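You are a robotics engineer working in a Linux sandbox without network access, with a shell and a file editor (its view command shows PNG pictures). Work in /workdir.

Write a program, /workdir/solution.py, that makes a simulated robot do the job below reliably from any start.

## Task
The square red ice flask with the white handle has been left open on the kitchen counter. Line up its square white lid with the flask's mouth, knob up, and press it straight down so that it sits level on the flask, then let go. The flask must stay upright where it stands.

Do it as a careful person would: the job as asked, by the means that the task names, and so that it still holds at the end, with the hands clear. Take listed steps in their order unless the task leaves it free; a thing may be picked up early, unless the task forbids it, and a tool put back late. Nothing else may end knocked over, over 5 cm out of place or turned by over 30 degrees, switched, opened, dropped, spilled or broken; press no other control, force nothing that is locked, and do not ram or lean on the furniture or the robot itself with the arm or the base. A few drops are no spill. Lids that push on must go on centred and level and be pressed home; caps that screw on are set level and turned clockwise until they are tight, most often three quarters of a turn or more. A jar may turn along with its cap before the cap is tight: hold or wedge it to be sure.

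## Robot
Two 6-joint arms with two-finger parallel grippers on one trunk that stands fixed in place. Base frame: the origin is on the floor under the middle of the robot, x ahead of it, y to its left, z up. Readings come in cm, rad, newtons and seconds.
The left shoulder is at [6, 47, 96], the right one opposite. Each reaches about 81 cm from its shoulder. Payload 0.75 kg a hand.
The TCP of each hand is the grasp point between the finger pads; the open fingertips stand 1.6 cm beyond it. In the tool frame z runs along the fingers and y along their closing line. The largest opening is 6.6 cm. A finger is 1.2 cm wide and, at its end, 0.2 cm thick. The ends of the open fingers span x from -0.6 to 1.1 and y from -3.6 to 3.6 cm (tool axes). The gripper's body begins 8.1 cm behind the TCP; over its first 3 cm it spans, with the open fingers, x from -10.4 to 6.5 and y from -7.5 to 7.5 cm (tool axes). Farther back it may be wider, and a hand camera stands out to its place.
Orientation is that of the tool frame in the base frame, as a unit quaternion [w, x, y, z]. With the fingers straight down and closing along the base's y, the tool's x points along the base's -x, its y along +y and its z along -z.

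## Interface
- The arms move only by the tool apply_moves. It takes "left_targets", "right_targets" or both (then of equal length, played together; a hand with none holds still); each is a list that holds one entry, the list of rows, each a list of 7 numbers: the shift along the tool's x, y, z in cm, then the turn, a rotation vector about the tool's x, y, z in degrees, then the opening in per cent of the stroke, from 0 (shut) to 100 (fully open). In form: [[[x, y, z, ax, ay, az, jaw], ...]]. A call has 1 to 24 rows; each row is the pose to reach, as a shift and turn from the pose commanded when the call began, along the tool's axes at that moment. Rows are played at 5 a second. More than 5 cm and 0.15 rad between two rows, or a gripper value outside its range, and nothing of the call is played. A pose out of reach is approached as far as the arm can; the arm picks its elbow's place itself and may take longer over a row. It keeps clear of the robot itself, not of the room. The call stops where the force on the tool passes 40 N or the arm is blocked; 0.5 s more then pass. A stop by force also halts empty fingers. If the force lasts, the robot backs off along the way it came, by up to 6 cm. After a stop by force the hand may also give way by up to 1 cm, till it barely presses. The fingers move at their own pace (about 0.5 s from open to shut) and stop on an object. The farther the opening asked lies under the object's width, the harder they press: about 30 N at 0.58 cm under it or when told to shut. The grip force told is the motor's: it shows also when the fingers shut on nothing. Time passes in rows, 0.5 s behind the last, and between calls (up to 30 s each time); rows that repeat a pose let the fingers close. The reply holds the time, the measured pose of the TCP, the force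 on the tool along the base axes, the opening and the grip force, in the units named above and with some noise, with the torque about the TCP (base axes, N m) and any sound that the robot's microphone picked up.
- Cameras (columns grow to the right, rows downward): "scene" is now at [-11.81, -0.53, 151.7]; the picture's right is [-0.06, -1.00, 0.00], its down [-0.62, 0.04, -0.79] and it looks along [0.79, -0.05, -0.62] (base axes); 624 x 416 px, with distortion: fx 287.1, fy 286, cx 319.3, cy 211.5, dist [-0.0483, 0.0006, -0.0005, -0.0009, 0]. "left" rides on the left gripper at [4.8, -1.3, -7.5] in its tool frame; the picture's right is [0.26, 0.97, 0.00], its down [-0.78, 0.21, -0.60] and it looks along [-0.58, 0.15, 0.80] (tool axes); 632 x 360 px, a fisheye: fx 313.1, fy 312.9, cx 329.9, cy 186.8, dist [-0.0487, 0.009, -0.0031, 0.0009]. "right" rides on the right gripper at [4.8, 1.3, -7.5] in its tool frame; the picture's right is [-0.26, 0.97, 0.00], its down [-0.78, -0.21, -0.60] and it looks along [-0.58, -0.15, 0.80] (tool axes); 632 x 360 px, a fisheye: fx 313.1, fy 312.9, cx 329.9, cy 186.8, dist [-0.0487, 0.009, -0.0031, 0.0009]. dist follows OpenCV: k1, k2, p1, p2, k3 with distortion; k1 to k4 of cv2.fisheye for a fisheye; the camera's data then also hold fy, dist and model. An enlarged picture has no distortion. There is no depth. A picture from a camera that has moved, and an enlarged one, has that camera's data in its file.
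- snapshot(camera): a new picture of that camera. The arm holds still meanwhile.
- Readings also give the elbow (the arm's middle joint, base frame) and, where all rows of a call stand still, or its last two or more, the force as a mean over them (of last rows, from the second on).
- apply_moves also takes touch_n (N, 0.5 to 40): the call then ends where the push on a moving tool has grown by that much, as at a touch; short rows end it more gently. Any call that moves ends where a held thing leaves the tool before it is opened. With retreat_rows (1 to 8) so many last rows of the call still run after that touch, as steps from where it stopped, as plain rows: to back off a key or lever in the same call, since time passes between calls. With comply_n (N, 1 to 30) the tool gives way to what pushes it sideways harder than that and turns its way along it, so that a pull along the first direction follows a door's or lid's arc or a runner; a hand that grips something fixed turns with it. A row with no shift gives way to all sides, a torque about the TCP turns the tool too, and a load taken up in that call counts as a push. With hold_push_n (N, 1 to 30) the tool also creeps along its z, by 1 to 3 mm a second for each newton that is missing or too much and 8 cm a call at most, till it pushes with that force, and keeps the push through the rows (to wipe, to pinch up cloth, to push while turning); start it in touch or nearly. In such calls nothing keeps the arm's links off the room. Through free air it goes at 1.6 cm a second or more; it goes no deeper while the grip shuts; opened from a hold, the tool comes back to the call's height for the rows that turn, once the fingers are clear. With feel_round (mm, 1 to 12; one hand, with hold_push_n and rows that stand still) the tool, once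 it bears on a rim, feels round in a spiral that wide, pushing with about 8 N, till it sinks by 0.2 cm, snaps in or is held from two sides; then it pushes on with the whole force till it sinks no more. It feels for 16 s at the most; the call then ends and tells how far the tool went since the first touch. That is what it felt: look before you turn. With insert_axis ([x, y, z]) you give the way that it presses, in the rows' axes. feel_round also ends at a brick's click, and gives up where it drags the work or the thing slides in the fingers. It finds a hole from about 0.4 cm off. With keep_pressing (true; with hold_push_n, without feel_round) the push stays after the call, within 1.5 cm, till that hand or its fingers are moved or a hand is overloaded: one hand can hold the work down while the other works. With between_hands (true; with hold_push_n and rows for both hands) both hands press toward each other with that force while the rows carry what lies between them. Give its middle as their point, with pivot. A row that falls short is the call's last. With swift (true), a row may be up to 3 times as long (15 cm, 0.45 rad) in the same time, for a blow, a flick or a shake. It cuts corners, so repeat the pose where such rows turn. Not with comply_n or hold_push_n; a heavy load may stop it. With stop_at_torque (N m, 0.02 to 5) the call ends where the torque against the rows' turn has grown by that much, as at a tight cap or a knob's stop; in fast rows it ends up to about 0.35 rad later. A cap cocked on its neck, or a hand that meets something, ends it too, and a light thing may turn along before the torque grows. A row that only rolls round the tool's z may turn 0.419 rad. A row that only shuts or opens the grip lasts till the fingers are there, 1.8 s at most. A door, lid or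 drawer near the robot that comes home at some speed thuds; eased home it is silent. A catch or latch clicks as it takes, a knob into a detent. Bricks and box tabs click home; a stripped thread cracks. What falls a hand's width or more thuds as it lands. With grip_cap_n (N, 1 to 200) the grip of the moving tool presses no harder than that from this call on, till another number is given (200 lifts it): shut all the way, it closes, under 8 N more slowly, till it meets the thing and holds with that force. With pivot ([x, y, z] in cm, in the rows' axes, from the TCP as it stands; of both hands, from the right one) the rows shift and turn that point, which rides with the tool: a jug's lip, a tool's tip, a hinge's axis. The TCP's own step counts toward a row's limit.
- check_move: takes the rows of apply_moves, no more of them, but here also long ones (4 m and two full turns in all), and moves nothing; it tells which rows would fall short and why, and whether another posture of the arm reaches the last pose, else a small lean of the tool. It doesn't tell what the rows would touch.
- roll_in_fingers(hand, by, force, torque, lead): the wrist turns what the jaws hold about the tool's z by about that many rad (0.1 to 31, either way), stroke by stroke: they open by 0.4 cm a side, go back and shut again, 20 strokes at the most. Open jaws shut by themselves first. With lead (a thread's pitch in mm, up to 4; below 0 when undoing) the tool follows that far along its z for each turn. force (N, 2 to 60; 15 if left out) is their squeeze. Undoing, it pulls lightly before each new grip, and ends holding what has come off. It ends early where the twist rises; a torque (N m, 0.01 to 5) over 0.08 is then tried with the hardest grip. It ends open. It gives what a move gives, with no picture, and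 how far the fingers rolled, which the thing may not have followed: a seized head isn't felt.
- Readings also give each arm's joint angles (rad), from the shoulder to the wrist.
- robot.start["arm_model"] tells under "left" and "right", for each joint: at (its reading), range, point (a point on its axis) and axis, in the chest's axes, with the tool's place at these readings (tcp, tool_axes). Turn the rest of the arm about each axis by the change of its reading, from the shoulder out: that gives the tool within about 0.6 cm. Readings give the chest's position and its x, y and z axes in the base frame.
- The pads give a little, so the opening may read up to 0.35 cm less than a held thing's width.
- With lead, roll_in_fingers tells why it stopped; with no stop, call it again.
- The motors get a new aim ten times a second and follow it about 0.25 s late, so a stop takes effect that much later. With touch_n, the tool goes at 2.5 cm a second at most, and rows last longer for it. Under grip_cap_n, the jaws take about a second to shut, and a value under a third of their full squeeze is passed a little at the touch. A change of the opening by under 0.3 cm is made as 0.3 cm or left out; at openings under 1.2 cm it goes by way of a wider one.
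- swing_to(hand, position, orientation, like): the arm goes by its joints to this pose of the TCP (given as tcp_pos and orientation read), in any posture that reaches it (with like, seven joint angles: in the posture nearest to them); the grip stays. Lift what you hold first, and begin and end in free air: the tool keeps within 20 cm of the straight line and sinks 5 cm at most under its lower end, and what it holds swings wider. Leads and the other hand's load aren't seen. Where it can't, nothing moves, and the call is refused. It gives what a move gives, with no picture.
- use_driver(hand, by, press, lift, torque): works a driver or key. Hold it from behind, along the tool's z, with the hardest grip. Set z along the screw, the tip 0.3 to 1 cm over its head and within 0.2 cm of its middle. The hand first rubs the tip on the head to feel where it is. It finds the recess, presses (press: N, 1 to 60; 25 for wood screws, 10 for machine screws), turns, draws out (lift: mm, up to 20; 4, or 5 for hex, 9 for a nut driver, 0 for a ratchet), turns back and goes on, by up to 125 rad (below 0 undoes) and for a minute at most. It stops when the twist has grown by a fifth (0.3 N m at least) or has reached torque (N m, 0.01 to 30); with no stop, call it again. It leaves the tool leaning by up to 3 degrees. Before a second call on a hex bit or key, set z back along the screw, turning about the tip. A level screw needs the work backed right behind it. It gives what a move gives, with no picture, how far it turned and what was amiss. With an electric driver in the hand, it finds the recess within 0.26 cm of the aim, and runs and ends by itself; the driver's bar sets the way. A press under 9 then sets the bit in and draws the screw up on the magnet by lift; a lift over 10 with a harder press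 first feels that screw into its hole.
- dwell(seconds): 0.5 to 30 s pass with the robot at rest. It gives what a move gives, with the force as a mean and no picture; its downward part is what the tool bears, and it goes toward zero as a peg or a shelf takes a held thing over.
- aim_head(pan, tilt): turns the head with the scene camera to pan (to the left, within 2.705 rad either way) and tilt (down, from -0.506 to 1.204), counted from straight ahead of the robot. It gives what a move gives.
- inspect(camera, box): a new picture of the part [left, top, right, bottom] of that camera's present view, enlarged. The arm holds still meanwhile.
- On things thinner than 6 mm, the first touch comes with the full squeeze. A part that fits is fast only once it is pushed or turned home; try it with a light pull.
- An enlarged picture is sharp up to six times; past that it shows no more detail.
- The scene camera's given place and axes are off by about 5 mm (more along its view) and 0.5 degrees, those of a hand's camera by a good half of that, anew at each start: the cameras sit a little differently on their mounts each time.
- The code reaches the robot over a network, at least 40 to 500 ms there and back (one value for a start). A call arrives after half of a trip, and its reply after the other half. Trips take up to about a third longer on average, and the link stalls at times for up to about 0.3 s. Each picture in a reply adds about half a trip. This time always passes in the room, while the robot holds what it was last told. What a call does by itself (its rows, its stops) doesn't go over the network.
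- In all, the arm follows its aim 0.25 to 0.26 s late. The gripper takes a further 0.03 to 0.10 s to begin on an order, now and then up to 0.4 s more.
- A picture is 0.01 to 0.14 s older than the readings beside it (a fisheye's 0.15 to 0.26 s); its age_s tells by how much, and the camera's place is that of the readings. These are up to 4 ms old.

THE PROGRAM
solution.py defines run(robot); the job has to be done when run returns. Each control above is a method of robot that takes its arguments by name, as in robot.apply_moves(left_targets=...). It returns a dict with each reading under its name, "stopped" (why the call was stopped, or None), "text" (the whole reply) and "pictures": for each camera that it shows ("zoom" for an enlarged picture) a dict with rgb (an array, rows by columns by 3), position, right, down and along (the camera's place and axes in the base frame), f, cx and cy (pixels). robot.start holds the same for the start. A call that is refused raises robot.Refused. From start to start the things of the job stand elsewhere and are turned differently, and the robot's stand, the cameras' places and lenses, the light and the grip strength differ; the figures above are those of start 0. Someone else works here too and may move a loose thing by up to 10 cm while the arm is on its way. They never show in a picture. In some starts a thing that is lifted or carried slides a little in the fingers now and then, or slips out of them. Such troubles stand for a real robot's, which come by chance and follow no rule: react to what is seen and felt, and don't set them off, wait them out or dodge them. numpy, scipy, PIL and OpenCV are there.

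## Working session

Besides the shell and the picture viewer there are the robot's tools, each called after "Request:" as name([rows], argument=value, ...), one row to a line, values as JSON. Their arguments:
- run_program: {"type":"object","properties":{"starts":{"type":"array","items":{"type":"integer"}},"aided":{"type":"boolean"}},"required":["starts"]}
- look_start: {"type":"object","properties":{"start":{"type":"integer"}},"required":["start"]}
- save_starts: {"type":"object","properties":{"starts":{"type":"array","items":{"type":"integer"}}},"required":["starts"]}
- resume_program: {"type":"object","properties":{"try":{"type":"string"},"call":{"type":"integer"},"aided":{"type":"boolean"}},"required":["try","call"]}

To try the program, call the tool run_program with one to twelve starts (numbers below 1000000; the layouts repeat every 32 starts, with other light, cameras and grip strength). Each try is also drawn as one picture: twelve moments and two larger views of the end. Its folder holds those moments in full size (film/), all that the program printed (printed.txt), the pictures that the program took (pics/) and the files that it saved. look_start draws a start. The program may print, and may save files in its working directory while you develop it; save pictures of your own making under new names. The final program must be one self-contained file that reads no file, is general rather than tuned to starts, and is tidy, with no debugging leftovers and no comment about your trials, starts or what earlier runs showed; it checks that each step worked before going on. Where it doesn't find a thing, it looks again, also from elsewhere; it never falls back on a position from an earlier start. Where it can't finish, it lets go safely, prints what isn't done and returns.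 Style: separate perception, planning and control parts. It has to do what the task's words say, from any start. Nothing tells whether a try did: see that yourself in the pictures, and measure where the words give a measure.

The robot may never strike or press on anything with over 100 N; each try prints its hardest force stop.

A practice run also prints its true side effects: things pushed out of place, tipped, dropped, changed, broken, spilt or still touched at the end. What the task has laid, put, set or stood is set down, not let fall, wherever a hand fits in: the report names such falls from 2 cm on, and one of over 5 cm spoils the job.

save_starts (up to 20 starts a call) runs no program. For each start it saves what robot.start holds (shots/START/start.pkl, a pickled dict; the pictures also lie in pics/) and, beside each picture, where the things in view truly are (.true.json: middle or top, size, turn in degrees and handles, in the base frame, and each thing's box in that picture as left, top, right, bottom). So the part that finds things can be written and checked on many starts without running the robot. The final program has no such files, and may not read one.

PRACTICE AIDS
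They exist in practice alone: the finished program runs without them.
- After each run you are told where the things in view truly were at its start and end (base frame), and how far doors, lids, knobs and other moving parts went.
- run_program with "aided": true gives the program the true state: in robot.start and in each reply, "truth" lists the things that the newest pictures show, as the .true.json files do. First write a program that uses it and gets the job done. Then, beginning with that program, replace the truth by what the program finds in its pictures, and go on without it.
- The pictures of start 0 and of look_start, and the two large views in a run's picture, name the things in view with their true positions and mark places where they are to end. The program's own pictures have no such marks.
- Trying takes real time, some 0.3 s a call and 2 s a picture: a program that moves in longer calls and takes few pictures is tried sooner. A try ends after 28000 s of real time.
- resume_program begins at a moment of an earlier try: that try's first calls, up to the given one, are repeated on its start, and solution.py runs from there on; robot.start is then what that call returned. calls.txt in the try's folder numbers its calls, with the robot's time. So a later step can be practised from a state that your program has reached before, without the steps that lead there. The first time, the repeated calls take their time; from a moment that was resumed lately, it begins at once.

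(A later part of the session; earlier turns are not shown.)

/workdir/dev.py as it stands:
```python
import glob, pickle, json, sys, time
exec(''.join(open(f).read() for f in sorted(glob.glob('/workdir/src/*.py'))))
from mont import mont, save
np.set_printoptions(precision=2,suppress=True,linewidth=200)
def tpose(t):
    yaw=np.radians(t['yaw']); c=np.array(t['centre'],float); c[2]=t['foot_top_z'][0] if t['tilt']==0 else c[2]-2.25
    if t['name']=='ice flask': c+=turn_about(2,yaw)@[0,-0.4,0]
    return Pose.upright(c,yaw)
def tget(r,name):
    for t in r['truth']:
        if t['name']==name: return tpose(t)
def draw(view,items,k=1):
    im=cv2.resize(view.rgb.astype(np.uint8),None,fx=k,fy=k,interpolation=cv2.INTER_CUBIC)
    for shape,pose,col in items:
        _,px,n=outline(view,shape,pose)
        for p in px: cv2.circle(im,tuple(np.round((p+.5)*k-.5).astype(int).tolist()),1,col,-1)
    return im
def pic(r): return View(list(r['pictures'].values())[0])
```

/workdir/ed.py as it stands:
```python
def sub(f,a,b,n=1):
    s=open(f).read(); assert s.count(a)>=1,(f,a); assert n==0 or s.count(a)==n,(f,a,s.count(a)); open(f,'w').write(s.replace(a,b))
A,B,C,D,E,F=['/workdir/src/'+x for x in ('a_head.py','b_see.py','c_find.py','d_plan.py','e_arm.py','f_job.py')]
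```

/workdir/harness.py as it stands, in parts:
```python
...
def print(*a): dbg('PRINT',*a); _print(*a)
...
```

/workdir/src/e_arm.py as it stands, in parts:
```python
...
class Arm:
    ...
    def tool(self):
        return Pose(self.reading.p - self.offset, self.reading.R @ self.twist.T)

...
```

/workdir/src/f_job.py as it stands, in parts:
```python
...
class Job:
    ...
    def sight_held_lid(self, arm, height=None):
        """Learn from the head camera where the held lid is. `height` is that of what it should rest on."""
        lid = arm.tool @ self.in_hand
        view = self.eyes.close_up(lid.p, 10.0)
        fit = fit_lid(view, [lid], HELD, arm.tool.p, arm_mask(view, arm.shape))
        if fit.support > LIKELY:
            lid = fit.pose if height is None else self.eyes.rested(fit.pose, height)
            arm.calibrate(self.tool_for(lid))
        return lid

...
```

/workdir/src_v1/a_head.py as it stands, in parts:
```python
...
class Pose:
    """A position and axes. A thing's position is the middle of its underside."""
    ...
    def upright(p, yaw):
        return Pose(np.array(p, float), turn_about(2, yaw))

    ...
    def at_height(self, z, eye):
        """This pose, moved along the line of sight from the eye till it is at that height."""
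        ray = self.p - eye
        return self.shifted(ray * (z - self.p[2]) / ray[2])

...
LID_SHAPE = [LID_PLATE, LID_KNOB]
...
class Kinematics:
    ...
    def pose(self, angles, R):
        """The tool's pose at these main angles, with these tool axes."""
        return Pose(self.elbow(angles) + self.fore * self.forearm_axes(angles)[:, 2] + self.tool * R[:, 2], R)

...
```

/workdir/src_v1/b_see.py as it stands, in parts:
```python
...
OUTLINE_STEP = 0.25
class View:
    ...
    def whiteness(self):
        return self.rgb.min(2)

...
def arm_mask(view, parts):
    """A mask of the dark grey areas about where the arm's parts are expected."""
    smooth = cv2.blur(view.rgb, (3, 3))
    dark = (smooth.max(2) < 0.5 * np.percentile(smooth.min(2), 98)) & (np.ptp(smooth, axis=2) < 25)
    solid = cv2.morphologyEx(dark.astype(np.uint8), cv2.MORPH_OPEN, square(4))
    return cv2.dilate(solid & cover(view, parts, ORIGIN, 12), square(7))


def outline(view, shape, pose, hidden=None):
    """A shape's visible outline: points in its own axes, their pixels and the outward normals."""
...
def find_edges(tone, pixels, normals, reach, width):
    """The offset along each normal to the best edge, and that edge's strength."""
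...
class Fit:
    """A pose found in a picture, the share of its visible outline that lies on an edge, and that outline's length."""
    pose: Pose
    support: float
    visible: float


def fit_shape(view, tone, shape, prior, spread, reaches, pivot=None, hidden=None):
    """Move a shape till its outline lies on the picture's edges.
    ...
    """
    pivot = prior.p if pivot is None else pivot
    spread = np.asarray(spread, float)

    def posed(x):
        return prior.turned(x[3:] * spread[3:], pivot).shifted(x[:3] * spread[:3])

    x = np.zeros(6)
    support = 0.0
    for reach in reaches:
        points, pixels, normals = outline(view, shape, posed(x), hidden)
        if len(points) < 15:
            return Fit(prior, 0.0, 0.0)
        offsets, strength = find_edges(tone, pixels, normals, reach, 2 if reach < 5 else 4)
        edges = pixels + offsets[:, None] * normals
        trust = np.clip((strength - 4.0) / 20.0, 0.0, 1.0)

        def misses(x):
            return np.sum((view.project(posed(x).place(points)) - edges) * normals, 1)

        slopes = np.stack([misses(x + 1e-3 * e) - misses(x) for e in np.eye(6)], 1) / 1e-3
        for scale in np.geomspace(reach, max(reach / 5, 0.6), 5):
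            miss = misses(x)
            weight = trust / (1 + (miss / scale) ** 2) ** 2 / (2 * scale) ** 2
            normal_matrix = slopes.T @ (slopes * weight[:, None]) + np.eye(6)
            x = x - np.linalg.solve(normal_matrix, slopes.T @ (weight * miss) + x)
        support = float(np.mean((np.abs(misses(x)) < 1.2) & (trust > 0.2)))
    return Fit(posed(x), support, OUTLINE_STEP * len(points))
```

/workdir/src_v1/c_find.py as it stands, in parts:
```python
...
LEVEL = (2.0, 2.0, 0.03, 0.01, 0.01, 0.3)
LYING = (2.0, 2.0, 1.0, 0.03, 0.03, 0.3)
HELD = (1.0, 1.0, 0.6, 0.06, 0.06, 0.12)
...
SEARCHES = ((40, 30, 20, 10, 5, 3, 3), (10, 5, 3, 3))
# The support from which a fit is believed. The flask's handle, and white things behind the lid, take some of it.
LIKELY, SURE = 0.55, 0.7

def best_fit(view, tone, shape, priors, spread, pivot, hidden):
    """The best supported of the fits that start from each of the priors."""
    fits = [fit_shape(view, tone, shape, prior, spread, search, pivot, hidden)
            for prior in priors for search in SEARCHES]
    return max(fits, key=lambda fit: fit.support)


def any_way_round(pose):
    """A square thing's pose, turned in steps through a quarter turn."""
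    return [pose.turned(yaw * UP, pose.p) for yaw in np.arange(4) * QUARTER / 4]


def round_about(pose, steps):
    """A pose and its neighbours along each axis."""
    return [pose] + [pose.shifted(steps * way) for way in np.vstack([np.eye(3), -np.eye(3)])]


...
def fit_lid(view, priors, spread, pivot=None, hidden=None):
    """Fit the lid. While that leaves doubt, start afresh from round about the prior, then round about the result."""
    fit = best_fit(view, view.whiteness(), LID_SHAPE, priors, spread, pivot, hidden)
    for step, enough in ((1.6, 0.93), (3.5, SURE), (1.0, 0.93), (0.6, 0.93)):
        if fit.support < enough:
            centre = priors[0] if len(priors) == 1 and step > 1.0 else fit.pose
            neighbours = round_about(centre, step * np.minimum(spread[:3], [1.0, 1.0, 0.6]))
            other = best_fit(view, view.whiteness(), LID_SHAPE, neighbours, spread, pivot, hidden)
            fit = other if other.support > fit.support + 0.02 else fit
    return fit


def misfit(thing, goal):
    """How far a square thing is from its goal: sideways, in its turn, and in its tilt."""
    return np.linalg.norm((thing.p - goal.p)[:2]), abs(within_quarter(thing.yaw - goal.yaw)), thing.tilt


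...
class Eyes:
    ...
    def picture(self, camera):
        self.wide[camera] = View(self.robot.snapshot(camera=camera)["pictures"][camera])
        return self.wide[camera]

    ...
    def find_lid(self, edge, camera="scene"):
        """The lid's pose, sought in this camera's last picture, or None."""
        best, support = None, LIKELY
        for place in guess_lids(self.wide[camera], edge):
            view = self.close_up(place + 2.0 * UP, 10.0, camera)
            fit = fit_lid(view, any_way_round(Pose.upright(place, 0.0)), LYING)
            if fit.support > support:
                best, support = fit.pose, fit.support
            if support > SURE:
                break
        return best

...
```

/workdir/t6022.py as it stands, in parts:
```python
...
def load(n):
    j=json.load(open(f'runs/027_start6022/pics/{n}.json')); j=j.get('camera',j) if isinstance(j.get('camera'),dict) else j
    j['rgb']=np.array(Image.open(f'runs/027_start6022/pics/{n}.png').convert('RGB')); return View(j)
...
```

View /workdir/view/fits.png

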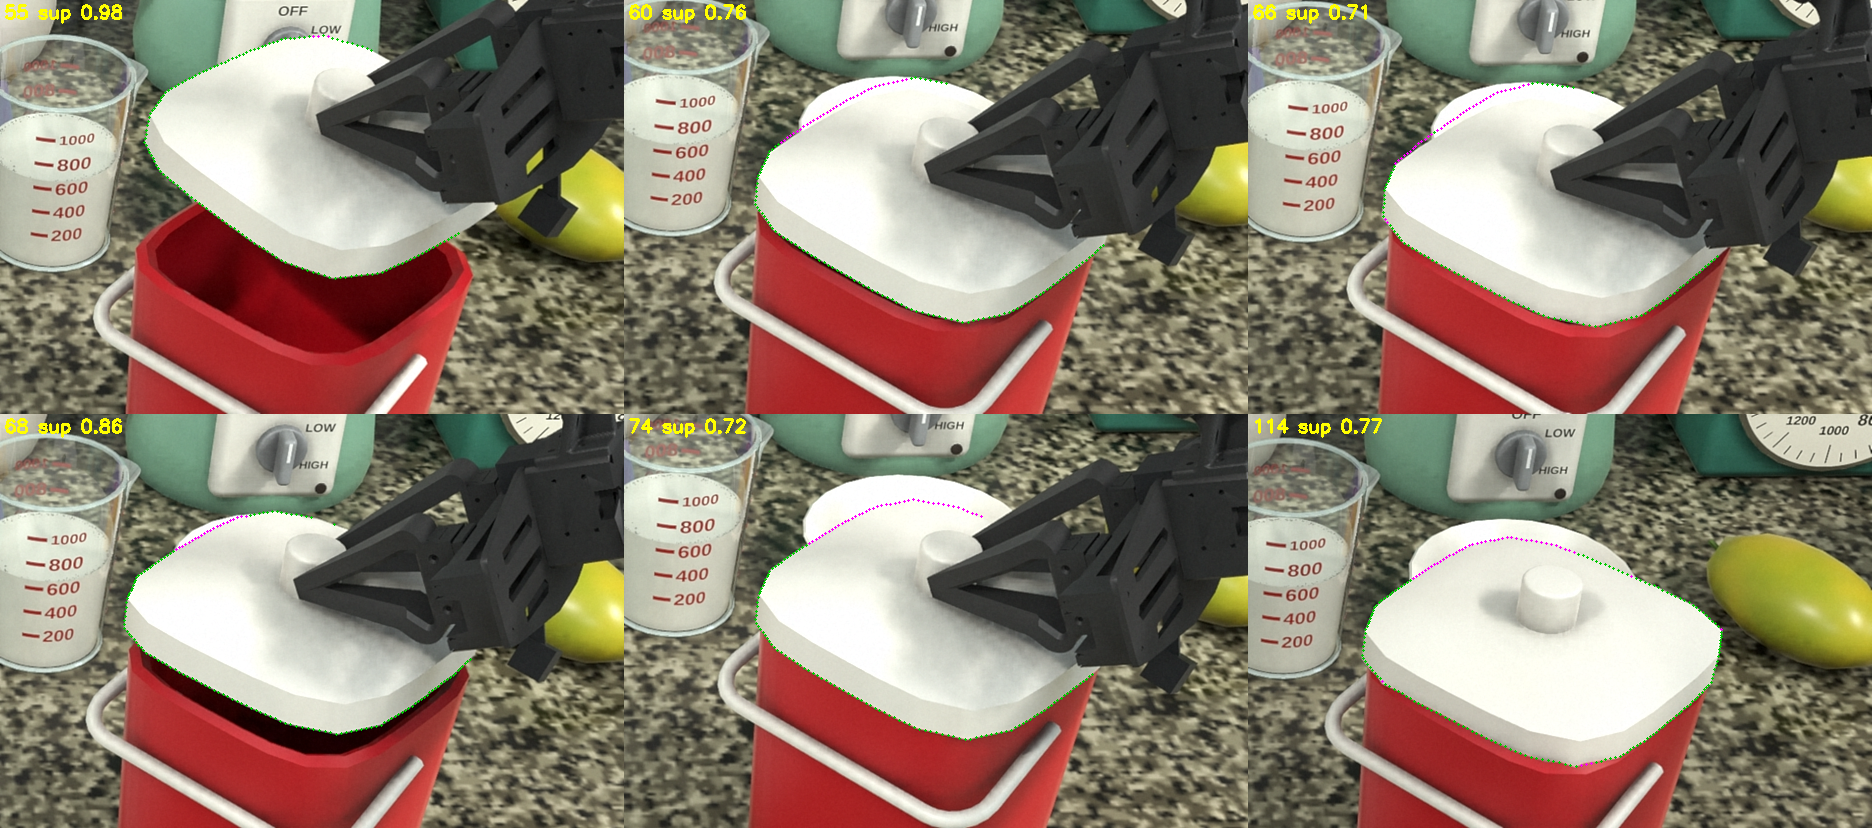

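```bash
cd /workdir && nproc && cat > tsteady.py <<'E'
from dev import *
from collections import Counter
def one(d):
    log,fits=pickle.load(open(d,'rb')); out=[]; n=0; off=None
    for f in fits:
        r=log[f['pic']][2]
        if f['kind']=='flask' and off is None and r.get('truth') and tget(r,'ice flask'): off=f['pose'][0]-tget(r,'ice flask').p
        if f['kind']!='lid' or tuple(f['spread'])!=HELD: continue
        n+=1
        if f['support']>=0.93: continue
        v=pic(r); hid=np.unpackbits(f['hidden'])[:v.height*v.width].reshape(v.height,v.width)
        P=Pose(*f['prior']); F=Pose(*f['pose']); s=fit_lid(v,[P],LEVEL,None,hid)
        T=tget(r,'ice flask lid') if r.get('truth') else None
        e=lambda Q:(Q.p-off-T.p) if T is not None and off is not None else Q.p-P.p
        out.append('%s pic %3d z %5.1f %s free %.2f %s tilt %.1f | steady %.2f %s tilt %.1f vis %.0f'%(d[5:18],f['pic'],P.p[2],'T' if T is not None else '-',f['support'],e(F),np.degrees(F.tilt),s.support,e(s.pose),np.degrees(s.pose.tilt),s.visible))
    return n,out
if __name__=='__main__':
    from multiprocessing import Pool
    D=[d for d in sorted(glob.glob('runs/0[123]*/log.pkl')) if 16<=int(d[5:8])<=31]
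    R=Pool(2).map(one,D); L=sum((r[1] for r in R),[])
    print(sum(r[0] for r in R),'held fits',len(L),'under 0.93'); print(Counter(l[:13] for l in L))
    open('steady.txt','w').write('\n'.join(L))
    for l in L:
        if float(l.split('free')[1].split()[0])<0.86: print(l)
E
time python3 tsteady.py
```

```text
2
844 held fits 228 under 0.93
Counter({'031_start6022': 19, '018_start1023': 11, '019_start2010': 10, '023_start3011': 9, '018_start1000': 8, '020_start2012': 8, '017_start30/l': 7, '016_start19/l': 6, '017_start13/l': 6, '020_start2019': 6, '023_start3002': 6, '023_start3007': 6, '023_start3009': 6, '016_start18/l': 5, '018_start1031': 5, '016_start25/l': 4, '017_start29/l': 4, '019_start2008': 4, '020_start2016': 4, '021_start2028': 4, '022_start2031': 4, '023_start3010': 4, '017_start9/lo': 3, '018_start1002': 3, '018_start1035': 3, '019_start2007': 3, '020_start2014': 3, '020_start2017': 3, '021_start2021': 3, '021_start2023': 3, '021_start2029': 3, '023_start3000': 3, '023_start3003': 3, '023_start3004': 3, '023_start3006': 3, '016_start28/l': 2, '017_start7/lo': 2, '018_start1014': 2, '019_start2000': 2, '019_start2002': 2, '019_start2003': 2, '019_start2006': 2, '019_start2009': 2, '020_start1027': 2, '020_start2013': 2, '021_start2022': 2, '023_start3001': 2, '023_start3005': 2, '016_start15/l': 1, '016_start26/l': 1, '017_start10/l': 1, '018_start1004': 1, '018_start1009': 1, '018_start1027': 1, '018_start1033': 1, '018_start1036': 1, '019_start1008': 1, '019_start2004': 1, '020_start2015': 1, '020_start2020': 1, '021_start2024': 1, '021_start2025': 1, '021_start2030': 1, '021_start2056': 1, '023_start3008': 1})
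016_start19/l pic 105 z 103.9 T free 0.80 [0.23 0.04 0.02] tilt 0.2 | steady 0.80 [0.22 0.05 0.07] tilt 0.4 vis 35
016_start25/l pic  63 z 100.8 T free 0.84 [-0.63  0.03  0.75] tilt 0.8 | steady 0.85 [-0.59  0.03  0.73] tilt 0.8 vis 36
016_start25/l pic  67 z 100.4 T free 0.79 [-0.82  0.1   1.01] tilt 1.4 | steady 0.73 [-0.44  0.03  0.76] tilt 0.8 vis 34
016_start25/l pic  75 z  99.7 T free 0.84 [ 0.   -0.07  0.07] tilt 0.3 | steady 0.83 [ 0.03 -0.07  0.05] tilt 0.3 vis 34
016_start28/l pic  77 z  99.6 T free 0.85 [ 0.06 -0.09  0.05] tilt 0.5 | steady 0.86 [ 0.05 -0.09  0.05] tilt 0.5 vis 35
017_start13/l pic 100 z 103.3 T free 0.82 [ 0.12 -0.23  0.07] tilt 1.0 | steady 0.81 [-0.05 -0.23  0.24] tilt 1.0 vis 35
017_start13/l pic 102 z 101.0 T free 0.84 [ 0.23 -0.2   0.13] tilt 1.1 | steady 0.84 [ 0.12 -0.18  0.2 ] tilt 1.1 vis 35
017_start13/l pic 138 z 101.0 T free 0.81 [ 0.19 -0.21  0.03] tilt 1.4 | steady 0.80 [-0.18 -0.16  0.28] tilt 1.6 vis 35
017_start13/l pic 141 z 101.5 T free 0.78 [ 0.32 -0.18  0.06] tilt 0.2 | steady 0.78 [ 0.29 -0.17  0.08] tilt 0.2 vis 32
017_start29/l pic 139 z 101.0 T free 0.83 [ 0.04  0.03 -0.  ] tilt 0.4 | steady 0.83 [-0.02  0.04  0.04] tilt 0.4 vis 36
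017_start29/l pic 143 z 100.1 T free 0.82 [0.05 0.09 0.  ] tilt 0.3 | steady 0.83 [ 0.06  0.09 -0.01] tilt 0.3 vis 36
017_start30/l pic  88 z 102.5 T free 0.68 [-0.14 -0.05  0.03] tilt 0.8 | steady 0.70 [-0.43 -0.02  0.23] tilt 0.9 vis 25
017_start30/l pic  92 z 100.3 T free 0.53 [-0.05 -0.04  0.08] tilt 0.5 | steady 0.53 [ 0.02 -0.05  0.03] tilt 0.6 vis 26
017_start30/l pic 129 z 101.9 T free 0.82 [-0.07 -0.05  0.02] tilt 2.1 | steady 0.77 [-0.51  0.05  0.63] tilt 0.4 vis 33
017_start30/l pic 132 z 100.8 T free 0.84 [-0.05 -0.07  0.04] tilt 0.6 | steady 0.84 [-0.03 -0.08  0.02] tilt 0.5 vis 34
017_start30/l pic 134 z 100.6 T free 0.83 [ 0.   -0.06  0.01] tilt 0.4 | steady 0.83 [-0.02 -0.05  0.05] tilt 0.2 vis 32
017_start30/l pic 138 z  99.4 T free 0.83 [-0.33  0.05  0.49] tilt 2.2 | steady 0.81 [ 0.   -0.1  -0.06] tilt 0.3 vis 32
017_start9/lo pic 100 z 105.2 T free 0.83 [-0.11 -0.07  0.05] tilt 1.8 | steady 0.83 [-0.12 -0.07  0.06] tilt 1.7 vis 28
017_start9/lo pic 138 z 103.9 T free 0.84 [-0.14 -0.2   0.11] tilt 0.4 | steady 0.84 [-0.3  -0.18  0.24] tilt 0.5 vis 29
018_start1000 pic  61 z 100.7 T free 0.82 [-0.01 -0.02  0.13] tilt 0.3 | steady 0.83 [-0.06 -0.02  0.16] tilt 0.2 vis 31
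018_start1000 pic  64 z 100.9 T free 0.82 [ 0.13 -0.01 -0.04] tilt 0.2 | steady 0.82 [ 0.05 -0.01  0.02] tilt 0.2 vis 31
018_start1000 pic 103 z 102.5 T free 0.82 [ 0.22 -0.03 -0.03] tilt 0.2 | steady 0.83 [ 0.18 -0.03 -0.02] tilt 0.3 vis 40
018_start1000 pic 105 z 100.6 T free 0.83 [ 0.22 -0.04 -0.08] tilt 0.4 | steady 0.83 [ 0.19 -0.03 -0.06] tilt 0.5 vis 40
018_start1002 pic 110 z 103.5 T free 0.82 [ 0.16  0.17 -0.11] tilt 2.8 | steady 0.41 [ 0.57 -0.17 -0.6 ] tilt 0.5 vis 36
018_start1002 pic 113 z 101.0 T free 0.79 [-0.02  0.13  0.01] tilt 0.4 | steady 0.79 [-0.    0.13 -0.  ] tilt 0.3 vis 36
018_start1002 pic 117 z  99.9 T free 0.80 [-0.13  0.06  0.1 ] tilt 0.3 | steady 0.76 [ 0.03  0.03 -0.01] tilt 0.3 vis 36
018_start1004 pic  80 z 102.1 T free 0.85 [ 0.09 -0.17 -0.05] tilt 0.1 | steady 0.85 [-0.19 -0.18  0.17] tilt 0.3 vis 30
018_start1014 pic 106 z 102.7 T free 0.84 [ 0.01 -0.25 -0.02] tilt 0.6 | steady 0.84 [-0.17 -0.24  0.09] tilt 0.5 vis 32
018_start1023 pic  60 z 103.7 T free 0.74 [-0.11  0.03  0.03] tilt 0.6 | steady 0.74 [-0.3   0.02  0.19] tilt 0.6 vis 26
018_start1023 pic  62 z 101.8 T free 0.70 [-0.    0.07  0.03] tilt 0.5 | steady 0.69 [-0.03  0.06  0.07] tilt 0.3 vis 29
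018_start1023 pic  66 z 100.6 T free 0.73 [0.06 0.05 0.01] tilt 0.5 | steady 0.73 [ 0.08  0.07 -0.02] tilt 0.3 vis 29
018_start1023 pic  68 z 101.5 T free 0.76 [-0.67  0.14  0.4 ] tilt 1.0 | steady 0.72 [-0.1   0.07  0.05] tilt 0.5 vis 30
018_start1023 pic  71 z 101.9 T free 0.68 [-0.17  0.07  0.18] tilt 0.7 | steady 0.68 [-0.43  0.11  0.29] tilt 0.2 vis 29
018_start1023 pic  74 z 101.3 T free 0.72 [-0.22  0.03  0.18] tilt 1.2 | steady 0.72 [-0.19  0.01  0.18] tilt 1.1 vis 30
018_start1023 pic  77 z 102.0 T free 0.70 [-0.5   0.05  0.39] tilt 1.1 | steady 0.67 [-0.24  0.07  0.12] tilt 0.3 vis 29
018_start1023 pic  82 z 101.0 T free 0.70 [-0.62  0.07  0.55] tilt 1.3 | steady 0.68 [-0.39  0.05  0.4 ] tilt 1.1 vis 29
018_start1023 pic  84 z 101.6 T free 0.65 [-0.09  0.04  0.01] tilt 0.5 | steady 0.65 [-0.28  0.06  0.12] tilt 0.7 vis 29
018_start1023 pic  87 z 101.8 T free 0.73 [-0.01  0.03  0.04] tilt 0.5 | steady 0.73 [-0.06  0.03  0.08] tilt 0.5 vis 29
018_start1023 pic  91 z 100.6 T free 0.69 [-0.07  0.04  0.08] tilt 0.3 | steady 0.67 [0.06 0.03 0.  ] tilt 0.3 vis 29
018_start1031 pic  62 z 100.7 T free 0.75 [ 0.02 -0.03  0.06] tilt 0.2 | steady 0.75 [-0.   -0.02  0.08] tilt 0.2 vis 37
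018_start1031 pic  66 z  99.6 T free 0.81 [-0.03 -0.01  0.03] tilt 0.1 | steady 0.81 [ 0.01 -0.02  0.  ] tilt 0.2 vis 35
018_start1031 pic  68 z 100.5 T free 0.75 [ 0.01 -0.01 -0.05] tilt 0.7 | steady 0.75 [ 0.   -0.01 -0.04] tilt 0.7 vis 37
018_start1031 pic  70 z 101.0 T free 0.83 [0.07 0.01 0.04] tilt 0.3 | steady 0.82 [0.09 0.   0.02] tilt 0.3 vis 34
018_start1031 pic  74 z  99.6 T free 0.84 [ 0.06 -0.03  0.01] tilt 0.2 | steady 0.85 [ 0.09 -0.04 -0.01] tilt 0.2 vis 32
018_start1035 pic  32 z 100.1 T free 0.83 [ 0.26 -0.03 -0.07] tilt 0.2 | steady 0.83 [ 0.27 -0.04 -0.07] tilt 0.2 vis 32
019_start2003 pic  60 z 103.5 - free 0.76 [-0.15  0.25 -0.24] tilt 0.5 | steady 0.69 [-0.3   0.31 -0.01] tilt 0.8 vis 39
019_start2003 pic  62 z 101.4 - free 0.76 [ 0.07 -0.01  0.03] tilt 0.4 | steady 0.77 [ 0.05  0.   -0.  ] tilt 0.1 vis 34
019_start2006 pic 103 z 102.5 - free 0.80 [-0.36  0.36 -0.01] tilt 0.4 | steady 0.80 [-0.29  0.35 -0.04] tilt 0.2 vis 35
019_start2008 pic  60 z 102.5 - free 0.84 [ 0.15 -0.1  -0.46] tilt 0.6 | steady 0.79 [-0.52 -0.09 -0.  ] tilt 0.9 vis 26
019_start2008 pic  64 z  99.9 - free 0.81 [ 0.01  0.05 -0.15] tilt 0.7 | steady 0.80 [-0.13  0.06 -0.  ] tilt 0.5 vis 28
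019_start2008 pic  68 z  99.4 - free 0.82 [ 0.04 -0.01 -0.05] tilt 0.0 | steady 0.82 [-0.03 -0.   -0.  ] tilt 0.1 vis 29
019_start2010 pic 153 z 100.7 - free 0.85 [-0.01  0.    0.07] tilt 0.9 | steady 0.85 [0.06 0.   0.  ] tilt 0.9 vis 39
019_start2010 pic 229 z 100.0 - free 0.85 [-0.03  0.06  0.02] tilt 0.4 | steady 0.85 [-0.01  0.06  0.  ] tilt 0.4 vis 37
020_start2013 pic  92 z  99.9 - free 0.79 [-0.    0.04  0.01] tilt 0.3 | steady 0.79 [0.   0.04 0.  ] tilt 0.3 vis 36
020_start2016 pic  82 z 103.3 - free 0.81 [ 0.25 -0.21 -0.28] tilt 0.7 | steady 0.67 [ 0.07 -0.24 -0.  ] tilt 0.6 vis 31
020_start2017 pic  59 z 102.4 - free 0.83 [ 0.39 -0.19  0.25] tilt 1.3 | steady 0.83 [ 0.62 -0.22  0.09] tilt 1.5 vis 37
020_start2017 pic  62 z 100.3 - free 0.78 [-0.01  0.05 -0.03] tilt 0.3 | steady 0.78 [-0.06  0.05 -0.  ] tilt 0.3 vis 33
020_start2017 pic  66 z  99.3 - free 0.84 [-0.03 -0.02  0.  ] tilt 0.2 | steady 0.84 [-0.02 -0.03  0.  ] tilt 0.2 vis 34
020_start2019 pic  74 z 100.8 - free 0.84 [ 0.01 -0.01 -0.1 ] tilt 0.5 | steady 0.85 [-0.12 -0.02 -0.  ] tilt 0.5 vis 32
020_start2019 pic  78 z  99.6 - free 0.83 [-0.05 -0.08  0.14] tilt 0.5 | steady 0.85 [ 0.15 -0.06  0.  ] tilt 0.2 vis 33
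020_start2020 pic  68 z  99.1 - free 0.84 [-0.11 -0.05  0.04] tilt 0.2 | steady 0.84 [-0.07 -0.05  0.  ] tilt 0.2 vis 36
021_start2023 pic  62 z 100.8 - free 0.79 [0.06 0.08 0.08] tilt 0.4 | steady 0.78 [0.15 0.07 0.  ] tilt 0.4 vis 38
021_start2023 pic  66 z  99.7 - free 0.73 [-0.03  0.01  0.03] tilt 0.2 | steady 0.73 [ 0. -0.  0.] tilt 0.2 vis 38
021_start2028 pic  70 z 102.7 - free 0.85 [ 0.48 -0.36 -0.38] tilt 0.7 | steady 0.80 [ 0.05 -0.39 -0.05] tilt 0.6 vis 33
021_start2029 pic  69 z 102.8 - free 0.85 [0.44 0.02 0.23] tilt 0.7 | steady 0.83 [ 0.75 -0.01  0.01] tilt 0.5 vis 33
021_start2029 pic  72 z 101.2 - free 0.80 [-0.04  0.07 -0.02] tilt 0.2 | steady 0.80 [-0.06  0.08 -0.  ] tilt 0.3 vis 36
021_start2029 pic  76 z 100.1 - free 0.84 [-0.04 -0.    0.04] tilt 0.4 | steady 0.84 [ 0.   -0.01  0.  ] tilt 0.4 vis 35
022_start2031 pic  60 z 101.4 - free 0.79 [ 0.08 -0.01  0.03] tilt 0.7 | steady 0.80 [ 0.08 -0.    0.  ] tilt 0.4 vis 25
023_start3000 pic  58 z 102.7 - free 0.85 [0.37 0.33 0.2 ] tilt 0.3 | steady 0.85 [0.65 0.32 0.01] tilt 0.3 vis 30
023_start3002 pic  78 z 100.2 - free 0.80 [-0.03 -0.    0.12] tilt 0.3 | steady 0.80 [ 0.1 -0.   0. ] tilt 0.1 vis 32
023_start3002 pic  84 z 100.3 - free 0.81 [-0.    0.01  0.09] tilt 0.4 | steady 0.81 [0.08 0.01 0.  ] tilt 0.1 vis 32
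023_start3002 pic  94 z 100.1 - free 0.80 [-0.01  0.    0.17] tilt 0.2 | steady 0.81 [ 0.17 -0.    0.  ] tilt 0.3 vis 32
023_start3006 pic  58 z 102.8 - free 0.82 [-0.48  0.05 -0.24] tilt 0.6 | steady 0.80 [-0.8   0.07 -0.  ] tilt 0.8 vis 26
023_start3006 pic  60 z 100.5 - free 0.78 [ 0.13 -0.03  0.09] tilt 1.0 | steady 0.79 [ 0.25 -0.03  0.  ] tilt 0.9 vis 28
023_start3006 pic  64 z  99.5 - free 0.77 [ 0.07 -0.03  0.06] tilt 0.4 | steady 0.77 [ 0.16 -0.03  0.  ] tilt 0.4 vis 30
023_start3007 pic  88 z 103.4 - free 0.82 [-1.02 -0.01 -0.12] tilt 1.1 | steady 0.79 [-1.03  0.05 -0.05] tilt 0.6 vis 25
023_start3009 pic  62 z 101.5 - free 0.81 [-0.03  0.    0.05] tilt 0.7 | steady 0.81 [ 0.04 -0.01  0.  ] tilt 0.6 vis 34
023_start3009 pic  66 z 101.0 - free 0.77 [-0.03 -0.05  0.01] tilt 0.9 | steady 0.77 [-0.02 -0.04  0.  ] tilt 0.8 vis 36
023_start3009 pic  68 z 101.5 - free 0.84 [-0.02  0.04  0.06] tilt 0.5 | steady 0.84 [0.06 0.02 0.  ] tilt 0.5 vis 34
023_start3009 pic  75 z 101.0 - free 0.78 [-0.03 -0.02  0.01] tilt 0.9 | steady 0.78 [-0.02 -0.02 -0.  ] tilt 0.9 vis 36
023_start3010 pic  63 z 100.6 - free 0.85 [-0.17  0.11 -0.1 ] tilt 0.7 | steady 0.84 [-0.3   0.12 -0.  ] tilt 0.7 vis 28
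023_start3010 pic  66 z 100.9 - free 0.80 [0.21 0.04 0.1 ] tilt 0.5 | steady 0.80 [0.35 0.03 0.  ] tilt 0.5 vis 29
023_start3010 pic  69 z 100.9 - free 0.82 [-0.07 -0.08 -0.09] tilt 0.4 | steady 0.82 [-0.2  -0.07 -0.  ] tilt 0.4 vis 28
023_start3011 pic 104 z 101.2 - free 0.82 [-0.19  0.01  0.13] tilt 1.5 | steady 0.80 [-0.05  0.03  0.01] tilt 1.4 vis 37
023_start3011 pic 112 z 100.0 - free 0.82 [ 0.02 -0.09 -0.04] tilt 1.2 | steady 0.82 [-0.03 -0.09 -0.  ] tilt 1.2 vis 36
023_start3011 pic 116 z  99.5 - free 0.80 [-0.08  0.01  0.05] tilt 0.4 | steady 0.80 [-0.02  0.01  0.  ] tilt 0.4 vis 36
023_start3011 pic 118 z 100.7 - free 0.78 [-0.01  0.02  0.  ] tilt 0.8 | steady 0.78 [-0.01  0.02  0.  ] tilt 0.8 vis 36
023_start3011 pic 121 z 100.6 - free 0.79 [ 0.05 -0.05 -0.04] tilt 0.3 | steady 0.79 [ 0.01 -0.05 -0.  ] tilt 0.3 vis 36
023_start3011 pic 126 z  99.5 - free 0.81 [-0.04  0.02  0.1 ] tilt 0.4 | steady 0.81 [0.08 0.03 0.01] tilt 0.4 vis 36
031_start6022 pic 124 z 100.6 - free 0.77 [-0.5  -0.09  0.45] tilt 2.5 | steady 0.72 [-0.09 -0.13 -0.01] tilt 0.9 vis 40
031_start6022 pic 127 z 100.9 - free 0.79 [-0.12 -0.1   0.16] tilt 0.7 | steady 0.70 [ 0.01 -0.11 -0.  ] tilt 0.1 vis 40
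031_start6022 pic 129 z 100.8 - free 0.75 [-0.15  0.02  0.2 ] tilt 1.1 | steady 0.70 [ 0.01  0.01 -0.  ] tilt 0.2 vis 40
031_start6022 pic 133 z 100.7 - free 0.69 [-0.33 -0.15  0.23] tilt 3.6 | steady 0.55 [ 0.05 -0.06 -0.  ] tilt 2.7 vis 39
031_start6022 pic 135 z 101.8 - free 0.82 [ 0.86  0.   -0.85] tilt 1.8 | steady 0.73 [0.04 0.09 0.  ] tilt 3.4 vis 38
031_start6022 pic 137 z 100.8 - free 0.80 [-0.26 -0.06  0.31] tilt 1.8 | steady 0.72 [ 0.01 -0.09 -0.  ] tilt 0.8 vis 40
031_start6022 pic 139 z 100.6 - free 0.71 [-0.49 -0.08  0.48] tilt 1.7 | steady 0.69 [-0.1  -0.11 -0.  ] tilt 0.1 vis 40
031_start6022 pic 141 z 101.1 - free 0.72 [-0.28 -0.07  0.11] tilt 1.9 | steady 0.62 [-0.14 -0.01  0.01] tilt 0.6 vis 38
031_start6022 pic 146 z 101.1 - free 0.64 [ 0.94 -0.57 -0.93] tilt 3.0 | steady 0.46 [ 2.01 -0.5  -0.  ] tilt 2.3 vis 36
031_start6022 pic 151 z 100.7 - free 0.74 [-0.45 -0.23  0.41] tilt 2.0 | steady 0.69 [-0.15 -0.26 -0.01] tilt 0.6 vis 38
031_start6022 pic 155 z 100.9 - free 0.75 [-0.44 -0.03  0.24] tilt 0.6 | steady 0.73 [-0.12 -0.07  0.  ] tilt 0.5 vis 37
031_start6022 pic 158 z 100.9 - free 0.74 [-0.09  0.03  0.16] tilt 1.0 | steady 0.64 [ 0.01  0.03 -0.  ] tilt 0.2 vis 38
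031_start6022 pic 164 z 100.8 - free 0.70 [ 0.18 -0.2  -0.23] tilt 2.7 | steady 0.53 [ 0.03  0.13 -0.  ] tilt 2.1 vis 36
031_start6022 pic 168 z 100.9 - free 0.74 [-0.42 -0.11  0.33] tilt 1.7 | steady 0.67 [-0.17 -0.13 -0.  ] tilt 0.6 vis 38
031_start6022 pic 170 z 100.7 - free 0.70 [ 0.52 -0.12 -0.74] tilt 1.6 | steady 0.64 [-0.2  -0.02 -0.  ] tilt 0.7 vis 38
031_start6022 pic 172 z 100.5 - free 0.75 [-0.34  0.1   0.63] tilt 1.5 | steady 0.68 [0.18 0.04 0.  ] tilt 0.7 vis 38
031_start6022 pic 179 z 100.2 - free 0.71 [ 0.25 -0.11 -0.65] tilt 0.7 | steady 0.62 [-0.29 -0.04 -0.04] tilt 2.0 vis 38
real	1m30.183s
user	2m56.233s
sys	0m1.309s
```

```bash
cd /workdir && cat > tscan.py <<'E'
from dev import *
def resid(v,P,hid):
    _,px,n=outline(v,LID_SHAPE,P,hid); off,st=find_edges(v.whiteness(),px,n,3,2); return off,st>8
for run,want in (('032_start6022',[58,60,66,68,74,80,88]),('016_start25',[63,67]),('018_start1023',[68,82]),('017_start30',[138])):
    log,fits=pickle.load(open(f'runs/{run}/log.pkl','rb'))
    for f in fits:
        if f['pic'] in want and f['kind']=='lid':
            v=pic(log[f['pic']][2]); hid=np.unpackbits(f['hidden'])[:v.height*v.width].reshape(v.height,v.width); F=Pose(*f['pose'])
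            o,g=resid(v,F,hid); print(run,f['pic'],'free z %.2f sup %.2f fine %.2f prior z %.2f'%(F.p[2],f['support'],np.mean(g*np.exp(-(o/0.6)**2)),f['prior'][0][2]))
            row=[]
            for dz in np.arange(-2.0,0.6,0.33):
                P=Pose.upright(F.p,F.yaw).at_height(F.p[2]+dz,v.position)
                s=best_fit(v,v.whiteness(),LID_SHAPE,round_about(P,np.array([.5,.3,0]))[:5],(2,2,.01,.02,.02,.3),None,hid)
                o,g=resid(v,s.pose,hid); row.append('%.1f:%.2f/%.2f'%(s.pose.p[2],s.support,np.mean(g*np.exp(-(o/0.6)**2))))
            print('    ',' '.join(row))
E
time python3 tscan.py
```

```text
032_start6022 58 free z 101.09 sup 0.82 fine 0.69 prior z 100.59
     99.1:0.53/0.51 99.4:0.57/0.52 99.7:0.67/0.54 100.1:0.74/0.62 100.4:0.74/0.70 100.7:0.73/0.70 101.1:0.82/0.68 101.4:0.80/0.59
032_start6022 60 free z 101.12 sup 0.76 fine 0.57 prior z 100.63
     99.1:0.53/0.51 99.5:0.68/0.55 99.8:0.73/0.67 100.1:0.73/0.71 100.4:0.72/0.67 100.8:0.72/0.60 101.1:0.72/0.54 101.4:0.66/0.53
032_start6022 66 free z 101.00 sup 0.71 fine 0.54 prior z 100.79
     99.0:0.73/0.52 99.3:0.74/0.65 99.7:0.74/0.69 100.0:0.72/0.64 100.3:0.68/0.58 100.7:0.63/0.51 101.0:0.54/0.45 101.3:0.58/0.44
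032_start6022 68 free z 100.86 sup 0.86 fine 0.82 prior z 102.01
     98.9:0.62/0.47 99.2:0.62/0.49 99.5:0.65/0.48 99.9:0.67/0.51 100.2:0.71/0.55 100.5:0.86/0.60 100.8:0.86/0.81 101.2:0.79/0.71
032_start6022 74 free z 99.65 sup 0.72 fine 0.70 prior z 99.74
     97.6:0.51/0.48 98.0:0.54/0.45 98.3:0.56/0.49 98.6:0.62/0.50 99.0:0.73/0.57 99.3:0.73/0.67 99.6:0.72/0.70 100.0:0.72/0.68
032_start6022 80 free z 101.10 sup 0.69 fine 0.54 prior z 101.00
     99.1:0.56/0.45 99.4:0.71/0.55 99.8:0.72/0.69 100.1:0.71/0.66 100.4:0.68/0.58 100.8:0.63/0.51 101.1:0.66/0.44 101.4:0.61/0.47
032_start6022 88 free z 100.73 sup 0.65 fine 0.45 prior z 100.82
     98.7:0.60/0.40 99.1:0.65/0.50 99.4:0.65/0.52 99.7:0.65/0.51 100.1:0.68/0.46 100.4:0.65/0.36 100.7:0.49/0.27 101.0:0.50/0.31
016_start25 63 free z 100.76 sup 0.84 fine 0.69 prior z 100.78
     98.8:0.66/0.49 99.1:0.66/0.51 99.4:0.67/0.52 99.8:0.67/0.53 100.1:0.67/0.55 100.4:0.74/0.56 100.7:0.83/0.66 101.1:0.81/0.60
016_start25 67 free z 100.67 sup 0.79 fine 0.50 prior z 100.41
     98.7:0.68/0.55 99.0:0.68/0.55 99.3:0.69/0.56 99.7:0.72/0.57 100.0:0.82/0.66 100.3:0.71/0.47 100.6:0.74/0.53 101.0:0.70/0.47
018_start1023 68 free z 101.89 sup 0.76 fine 0.63 prior z 101.54
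     99.9:0.62/0.46 100.2:0.60/0.47 100.6:0.61/0.43 100.9:0.69/0.51 101.2:0.72/0.60 101.5:0.72/0.67 101.9:0.76/0.63 102.2:0.75/0.54
018_start1023 82 free z 101.19 sup 0.70 fine 0.52 prior z 101.01
     99.2:0.56/0.42 99.5:0.57/0.40 99.8:0.53/0.36 100.2:0.57/0.38 100.5:0.63/0.44 100.8:0.68/0.50 101.2:0.72/0.52 101.5:0.71/0.51
017_start30 138 free z 99.93 sup 0.83 fine 0.72 prior z 99.38
     97.9:0.57/0.55 98.3:0.63/0.55 98.6:0.64/0.59 98.9:0.77/0.63 99.3:0.80/0.75 99.6:0.80/0.78 99.9:0.81/0.70 100.2:0.66/0.60
real	0m19.657s
user	0m19.529s
sys	0m0.300s
```

```bash
cd /workdir && python3 - <<'E'
from ed import *
sub(B,'''    """A pose found in a picture, the share of its visible outline that lies on an edge, and that outline's length."""
    pose: Pose
    support: float
    visible: float
''','''    """A pose found in a picture, and how well its visible outline agrees with the picture."""
    pose: Pose
    support: float      # the share of the outline that lies on an edge
    exactness: float    # the share that does so within a fraction of a pixel
    visible: float      # the outline's length
''')
sub(B,'''    support = 0.0
    for reach in reaches:''','''    support = exactness = 0.0
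    for reach in reaches:''')
sub(B,'return Fit(prior, 0.0, 0.0)','return Fit(prior, 0.0, 0.0, 0.0)')
sub(B,'''        support = float(np.mean((np.abs(misses(x)) < 1.2) & (trust > 0.2)))
    return Fit(posed(x), support, OUTLINE_STEP * len(points))''','''        miss = np.where(trust > 0.2, np.abs(misses(x)), np.inf)
        support, exactness = float(np.mean(miss < 1.2)), float(np.mean(np.exp(-(miss / 0.6) ** 2)))
    return Fit(posed(x), support, exactness, OUTLINE_STEP * len(points))''')
sub(C,'''LYING = (2.0''','''HOVERING = (2.0, 2.0, 0.15, 0.02, 0.02, 0.3)
LYING = (2.0''')
sub(C,'LIKELY, SURE = 0.55, 0.7','LIKELY, SURE, WHOLE = 0.55, 0.7, 0.93')
sub(C,'((1.6, 0.93), (3.5, SURE), (1.0, 0.93), (0.6, 0.93))','((1.6, WHOLE), (3.5, SURE), (1.0, WHOLE), (0.6, WHOLE))')
sub(C,'''def misfit(thing, goal):''','''def set_back(view, fit, hidden=None):
    """Something white behind the lid can pass for its far edge, which makes the lid seem nearer than it is.

    So where part of the outline is lost, try the lid farther off too, and keep what fits most exactly.
    """
    if fit.support > WHOLE:
        return fit
    level = Pose.upright(fit.pose.p, fit.pose.yaw)
    priors = [level.at_height(level.p[2] - drop, view.position) for drop in np.arange(0.35, 1.8, 0.35)]
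    others = [fit_shape(view, view.whiteness(), LID_SHAPE, prior, HOVERING, search, None, hidden)
              for prior in priors for search in SEARCHES]
    other = max(others, key=lambda other: other.exactness)
    return other if other.exactness > fit.exactness + 0.02 else fit


def misfit(thing, goal):''')
sub(C,'''            fit = fit_lid(view, any_way_round(Pose.upright(place, 0.0)), LYING)
''','''            fit = set_back(view, fit_lid(view, any_way_round(Pose.upright(place, 0.0)), LYING))
''')
sub(F,'''        fit = fit_lid(view, [lid], HELD, arm.tool.p, arm_mask(view, arm.shape))
''','''        hidden = arm_mask(view, arm.shape)
        fit = set_back(view, fit_lid(view, [lid], HELD, arm.tool.p, hidden), hidden)
''')
E
cat > tback.py <<'E'
from dev import *
def one(d):
    log,fits=pickle.load(open(d,'rb')); out=[]; off=None
    for f in fits:
        r=log[f['pic']][2]
        if f['kind']=='flask' and off is None and r.get('truth') and tget(r,'ice flask'): off=f['pose'][0]-tget(r,'ice flask').p
        if f['kind']!='lid' or tuple(f['spread']) not in (HELD,LYING) or f['support']>0.93 or f['support']<0.4: continue
        if '032' in d[5:8] and f['pic']>200: continue
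        v=pic(r); hid=None if f['hidden'] is None else np.unpackbits(f['hidden'])[:v.height*v.width].reshape(v.height,v.width)
        F=Pose(*f['pose']); _,px,n=outline(v,LID_SHAPE,F,hid); o,st=find_edges(v.whiteness(),px,n,3,2)
        fit=Fit(F,f['support'],float(np.mean((st>8)*np.exp(-(o/0.6)**2))),30); s=set_back(v,fit,hid)
        T=tget(r,'ice flask lid') if r.get('truth') else None
        known=T is not None and off is not None
        e=lambda Q:(Q.p-off-T.p) if known else Q.p
        out.append((s is not fit,known and e(F),known and e(s.pose),'%s %s pic %3d %s free %.2f/%.2f %s tilt %.1f -> %.2f/%.2f %s tilt %.1f'%(d[5:18],'held' if hid is not None else 'LYING',f['pic'],'T' if known else '-',fit.support,fit.exactness,e(F),np.degrees(F.tilt),s.support,s.exactness,e(s.pose),np.degrees(s.pose.tilt))))
    return out
if __name__=='__main__':
    from multiprocessing import Pool
    D=[d for d in sorted(glob.glob('runs/0[123]*/log.pkl')) if 16<=int(d[5:8])<=32 and d[5:8]!='031']
    L=sum(Pool(2).map(one,D),[]); print(len(L),'doubtful fits,',sum(l[0] for l in L),'changed')
    for l in L:
        if l[0]: print(l[3])
E
time python3 tback.py
```

```text
326 doubtful fits, 29 changed
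016_start25/l held pic  60 T free 0.87/0.60 [-0.54  0.09  0.8 ] tilt 3.3 -> 0.84/0.77 [-0.05 -0.09  0.08] tilt 1.0
016_start25/l held pic  67 T free 0.79/0.50 [-0.82  0.1   1.01] tilt 1.4 -> 0.72/0.57 [ 0.25 -0.1   0.02] tilt 1.1
017_start30/l held pic 138 T free 0.83/0.72 [-0.33  0.05  0.49] tilt 2.2 -> 0.80/0.78 [-0.09 -0.06  0.1 ] tilt 0.5
018_start1023 held pic  68 T free 0.76/0.63 [-0.67  0.14  0.4 ] tilt 1.0 -> 0.72/0.67 [-0.12  0.08  0.05] tilt 0.5
018_start1023 held pic  77 T free 0.70/0.53 [-0.5   0.05  0.39] tilt 1.1 -> 0.69/0.59 [-0.13  0.08  0.02] tilt 0.1
021_start2028 held pic  74 - free 0.90/0.75 [ 65.23  -5.51 101.09] tilt 0.6 -> 0.89/0.80 [ 65.54  -5.52 100.88] tilt 0.8
021_start2031 LYING pic 119 - free 0.83/0.55 [71.09  2.2  83.26] tilt 2.6 -> 0.82/0.60 [71.56  2.21 82.88] tilt 2.3
022_start2031 LYING pic   6 - free 0.83/0.55 [71.09  2.2  83.26] tilt 2.6 -> 0.82/0.60 [71.56  2.21 82.87] tilt 2.3
023_start3007 held pic  88 - free 0.82/0.70 [ 61.62  -5.52 103.32] tilt 1.1 -> 0.80/0.72 [ 62.03  -5.49 103.  ] tilt 0.7
032_start6022 held pic  60 - free 0.76/0.57 [ 57.49 -22.96 101.12] tilt 2.0 -> 0.73/0.71 [ 58.43 -23.08 100.12] tilt 1.1
032_start6022 held pic  62 - free 0.75/0.56 [ 57.93 -22.84 101.05] tilt 0.2 -> 0.71/0.60 [ 58.87 -22.99 100.09] tilt 2.4
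032_start6022 held pic  66 - free 0.71/0.54 [ 57.77 -22.8  101.  ] tilt 3.6 -> 0.74/0.69 [ 59.04 -22.97  99.63] tilt 1.2
032_start6022 held pic  76 - free 0.78/0.65 [ 57.26 -23.02 101.3 ] tilt 3.0 -> 0.72/0.70 [ 57.98 -23.12 100.58] tilt 1.2
032_start6022 held pic  78 - free 0.78/0.59 [ 57.7  -22.82 101.12] tilt 1.2 -> 0.72/0.70 [ 58.63 -22.94 100.17] tilt 1.6
032_start6022 held pic  80 - free 0.69/0.54 [ 57.63 -23.2  101.1 ] tilt 3.1 -> 0.72/0.69 [ 58.77 -23.36  99.78] tilt 1.7
032_start6022 held pic  88 - free 0.65/0.45 [ 58.13 -23.06 100.73] tilt 3.8 -> 0.66/0.52 [ 59.46 -23.25  99.33] tilt 0.9
032_start6022 held pic 102 - free 0.66/0.46 [ 57.9  -22.91 100.81] tilt 3.4 -> 0.71/0.64 [ 58.67 -23.02  99.78] tilt 0.9
032_start6022 LYING pic 114 - free 0.77/0.52 [ 58.74 -23.06  99.66] tilt 1.4 -> 0.66/0.55 [ 59.11 -23.21  99.4 ] tilt 0.9
032_start6022 LYING pic 126 - free 0.77/0.52 [ 58.74 -23.06  99.66] tilt 1.4 -> 0.67/0.56 [ 59.11 -23.21  99.4 ] tilt 0.9
032_start6022 held pic 149 - free 0.80/0.64 [ 57.68 -22.87 101.09] tilt 1.4 -> 0.73/0.72 [ 58.34 -22.94 100.42] tilt 0.7
032_start6022 held pic 154 - free 0.67/0.41 [ 57.13 -22.87 101.38] tilt 4.2 -> 0.69/0.59 [ 58.85 -23.15  99.64] tilt 1.0
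032_start6022 held pic 159 - free 0.75/0.56 [ 57.   -22.76 101.42] tilt 3.0 -> 0.72/0.71 [ 58.   -22.89 100.38] tilt 0.4
032_start6022 held pic 165 - free 0.71/0.53 [ 57.48 -22.76 101.26] tilt 1.2 -> 0.73/0.69 [ 58.39 -22.87 100.27] tilt 1.9
032_start6022 held pic 171 - free 0.75/0.50 [ 58.83 -23.24 100.46] tilt 2.4 -> 0.72/0.64 [ 60.18 -23.43  99.14] tilt 1.8
032_start6022 held pic 178 - free 0.77/0.58 [ 57.59 -22.91 101.13] tilt 1.2 -> 0.71/0.69 [ 58.53 -23.03 100.17] tilt 1.6
032_start6022 held pic 180 - free 0.74/0.57 [ 57.84 -22.92 101.05] tilt 0.9 -> 0.71/0.66 [ 58.79 -23.04 100.07] tilt 1.9
032_start6022 held pic 184 - free 0.72/0.45 [ 57.71 -22.82 101.02] tilt 3.8 -> 0.71/0.58 [ 59.04 -23.04  99.59] tilt 1.0
032_start6022 held pic 188 - free 0.79/0.65 [ 57.38 -23.02 101.25] tilt 2.1 -> 0.70/0.68 [ 57.74 -23.06 100.85] tilt 0.9
032_start6022 held pic 190 - free 0.74/0.58 [ 57.61 -23.11 101.07] tilt 1.5 -> 0.69/0.67 [ 58.55 -23.24 100.09] tilt 1.3
real	0m46.655s
user	1m27.558s
sys	0m1.238s
```

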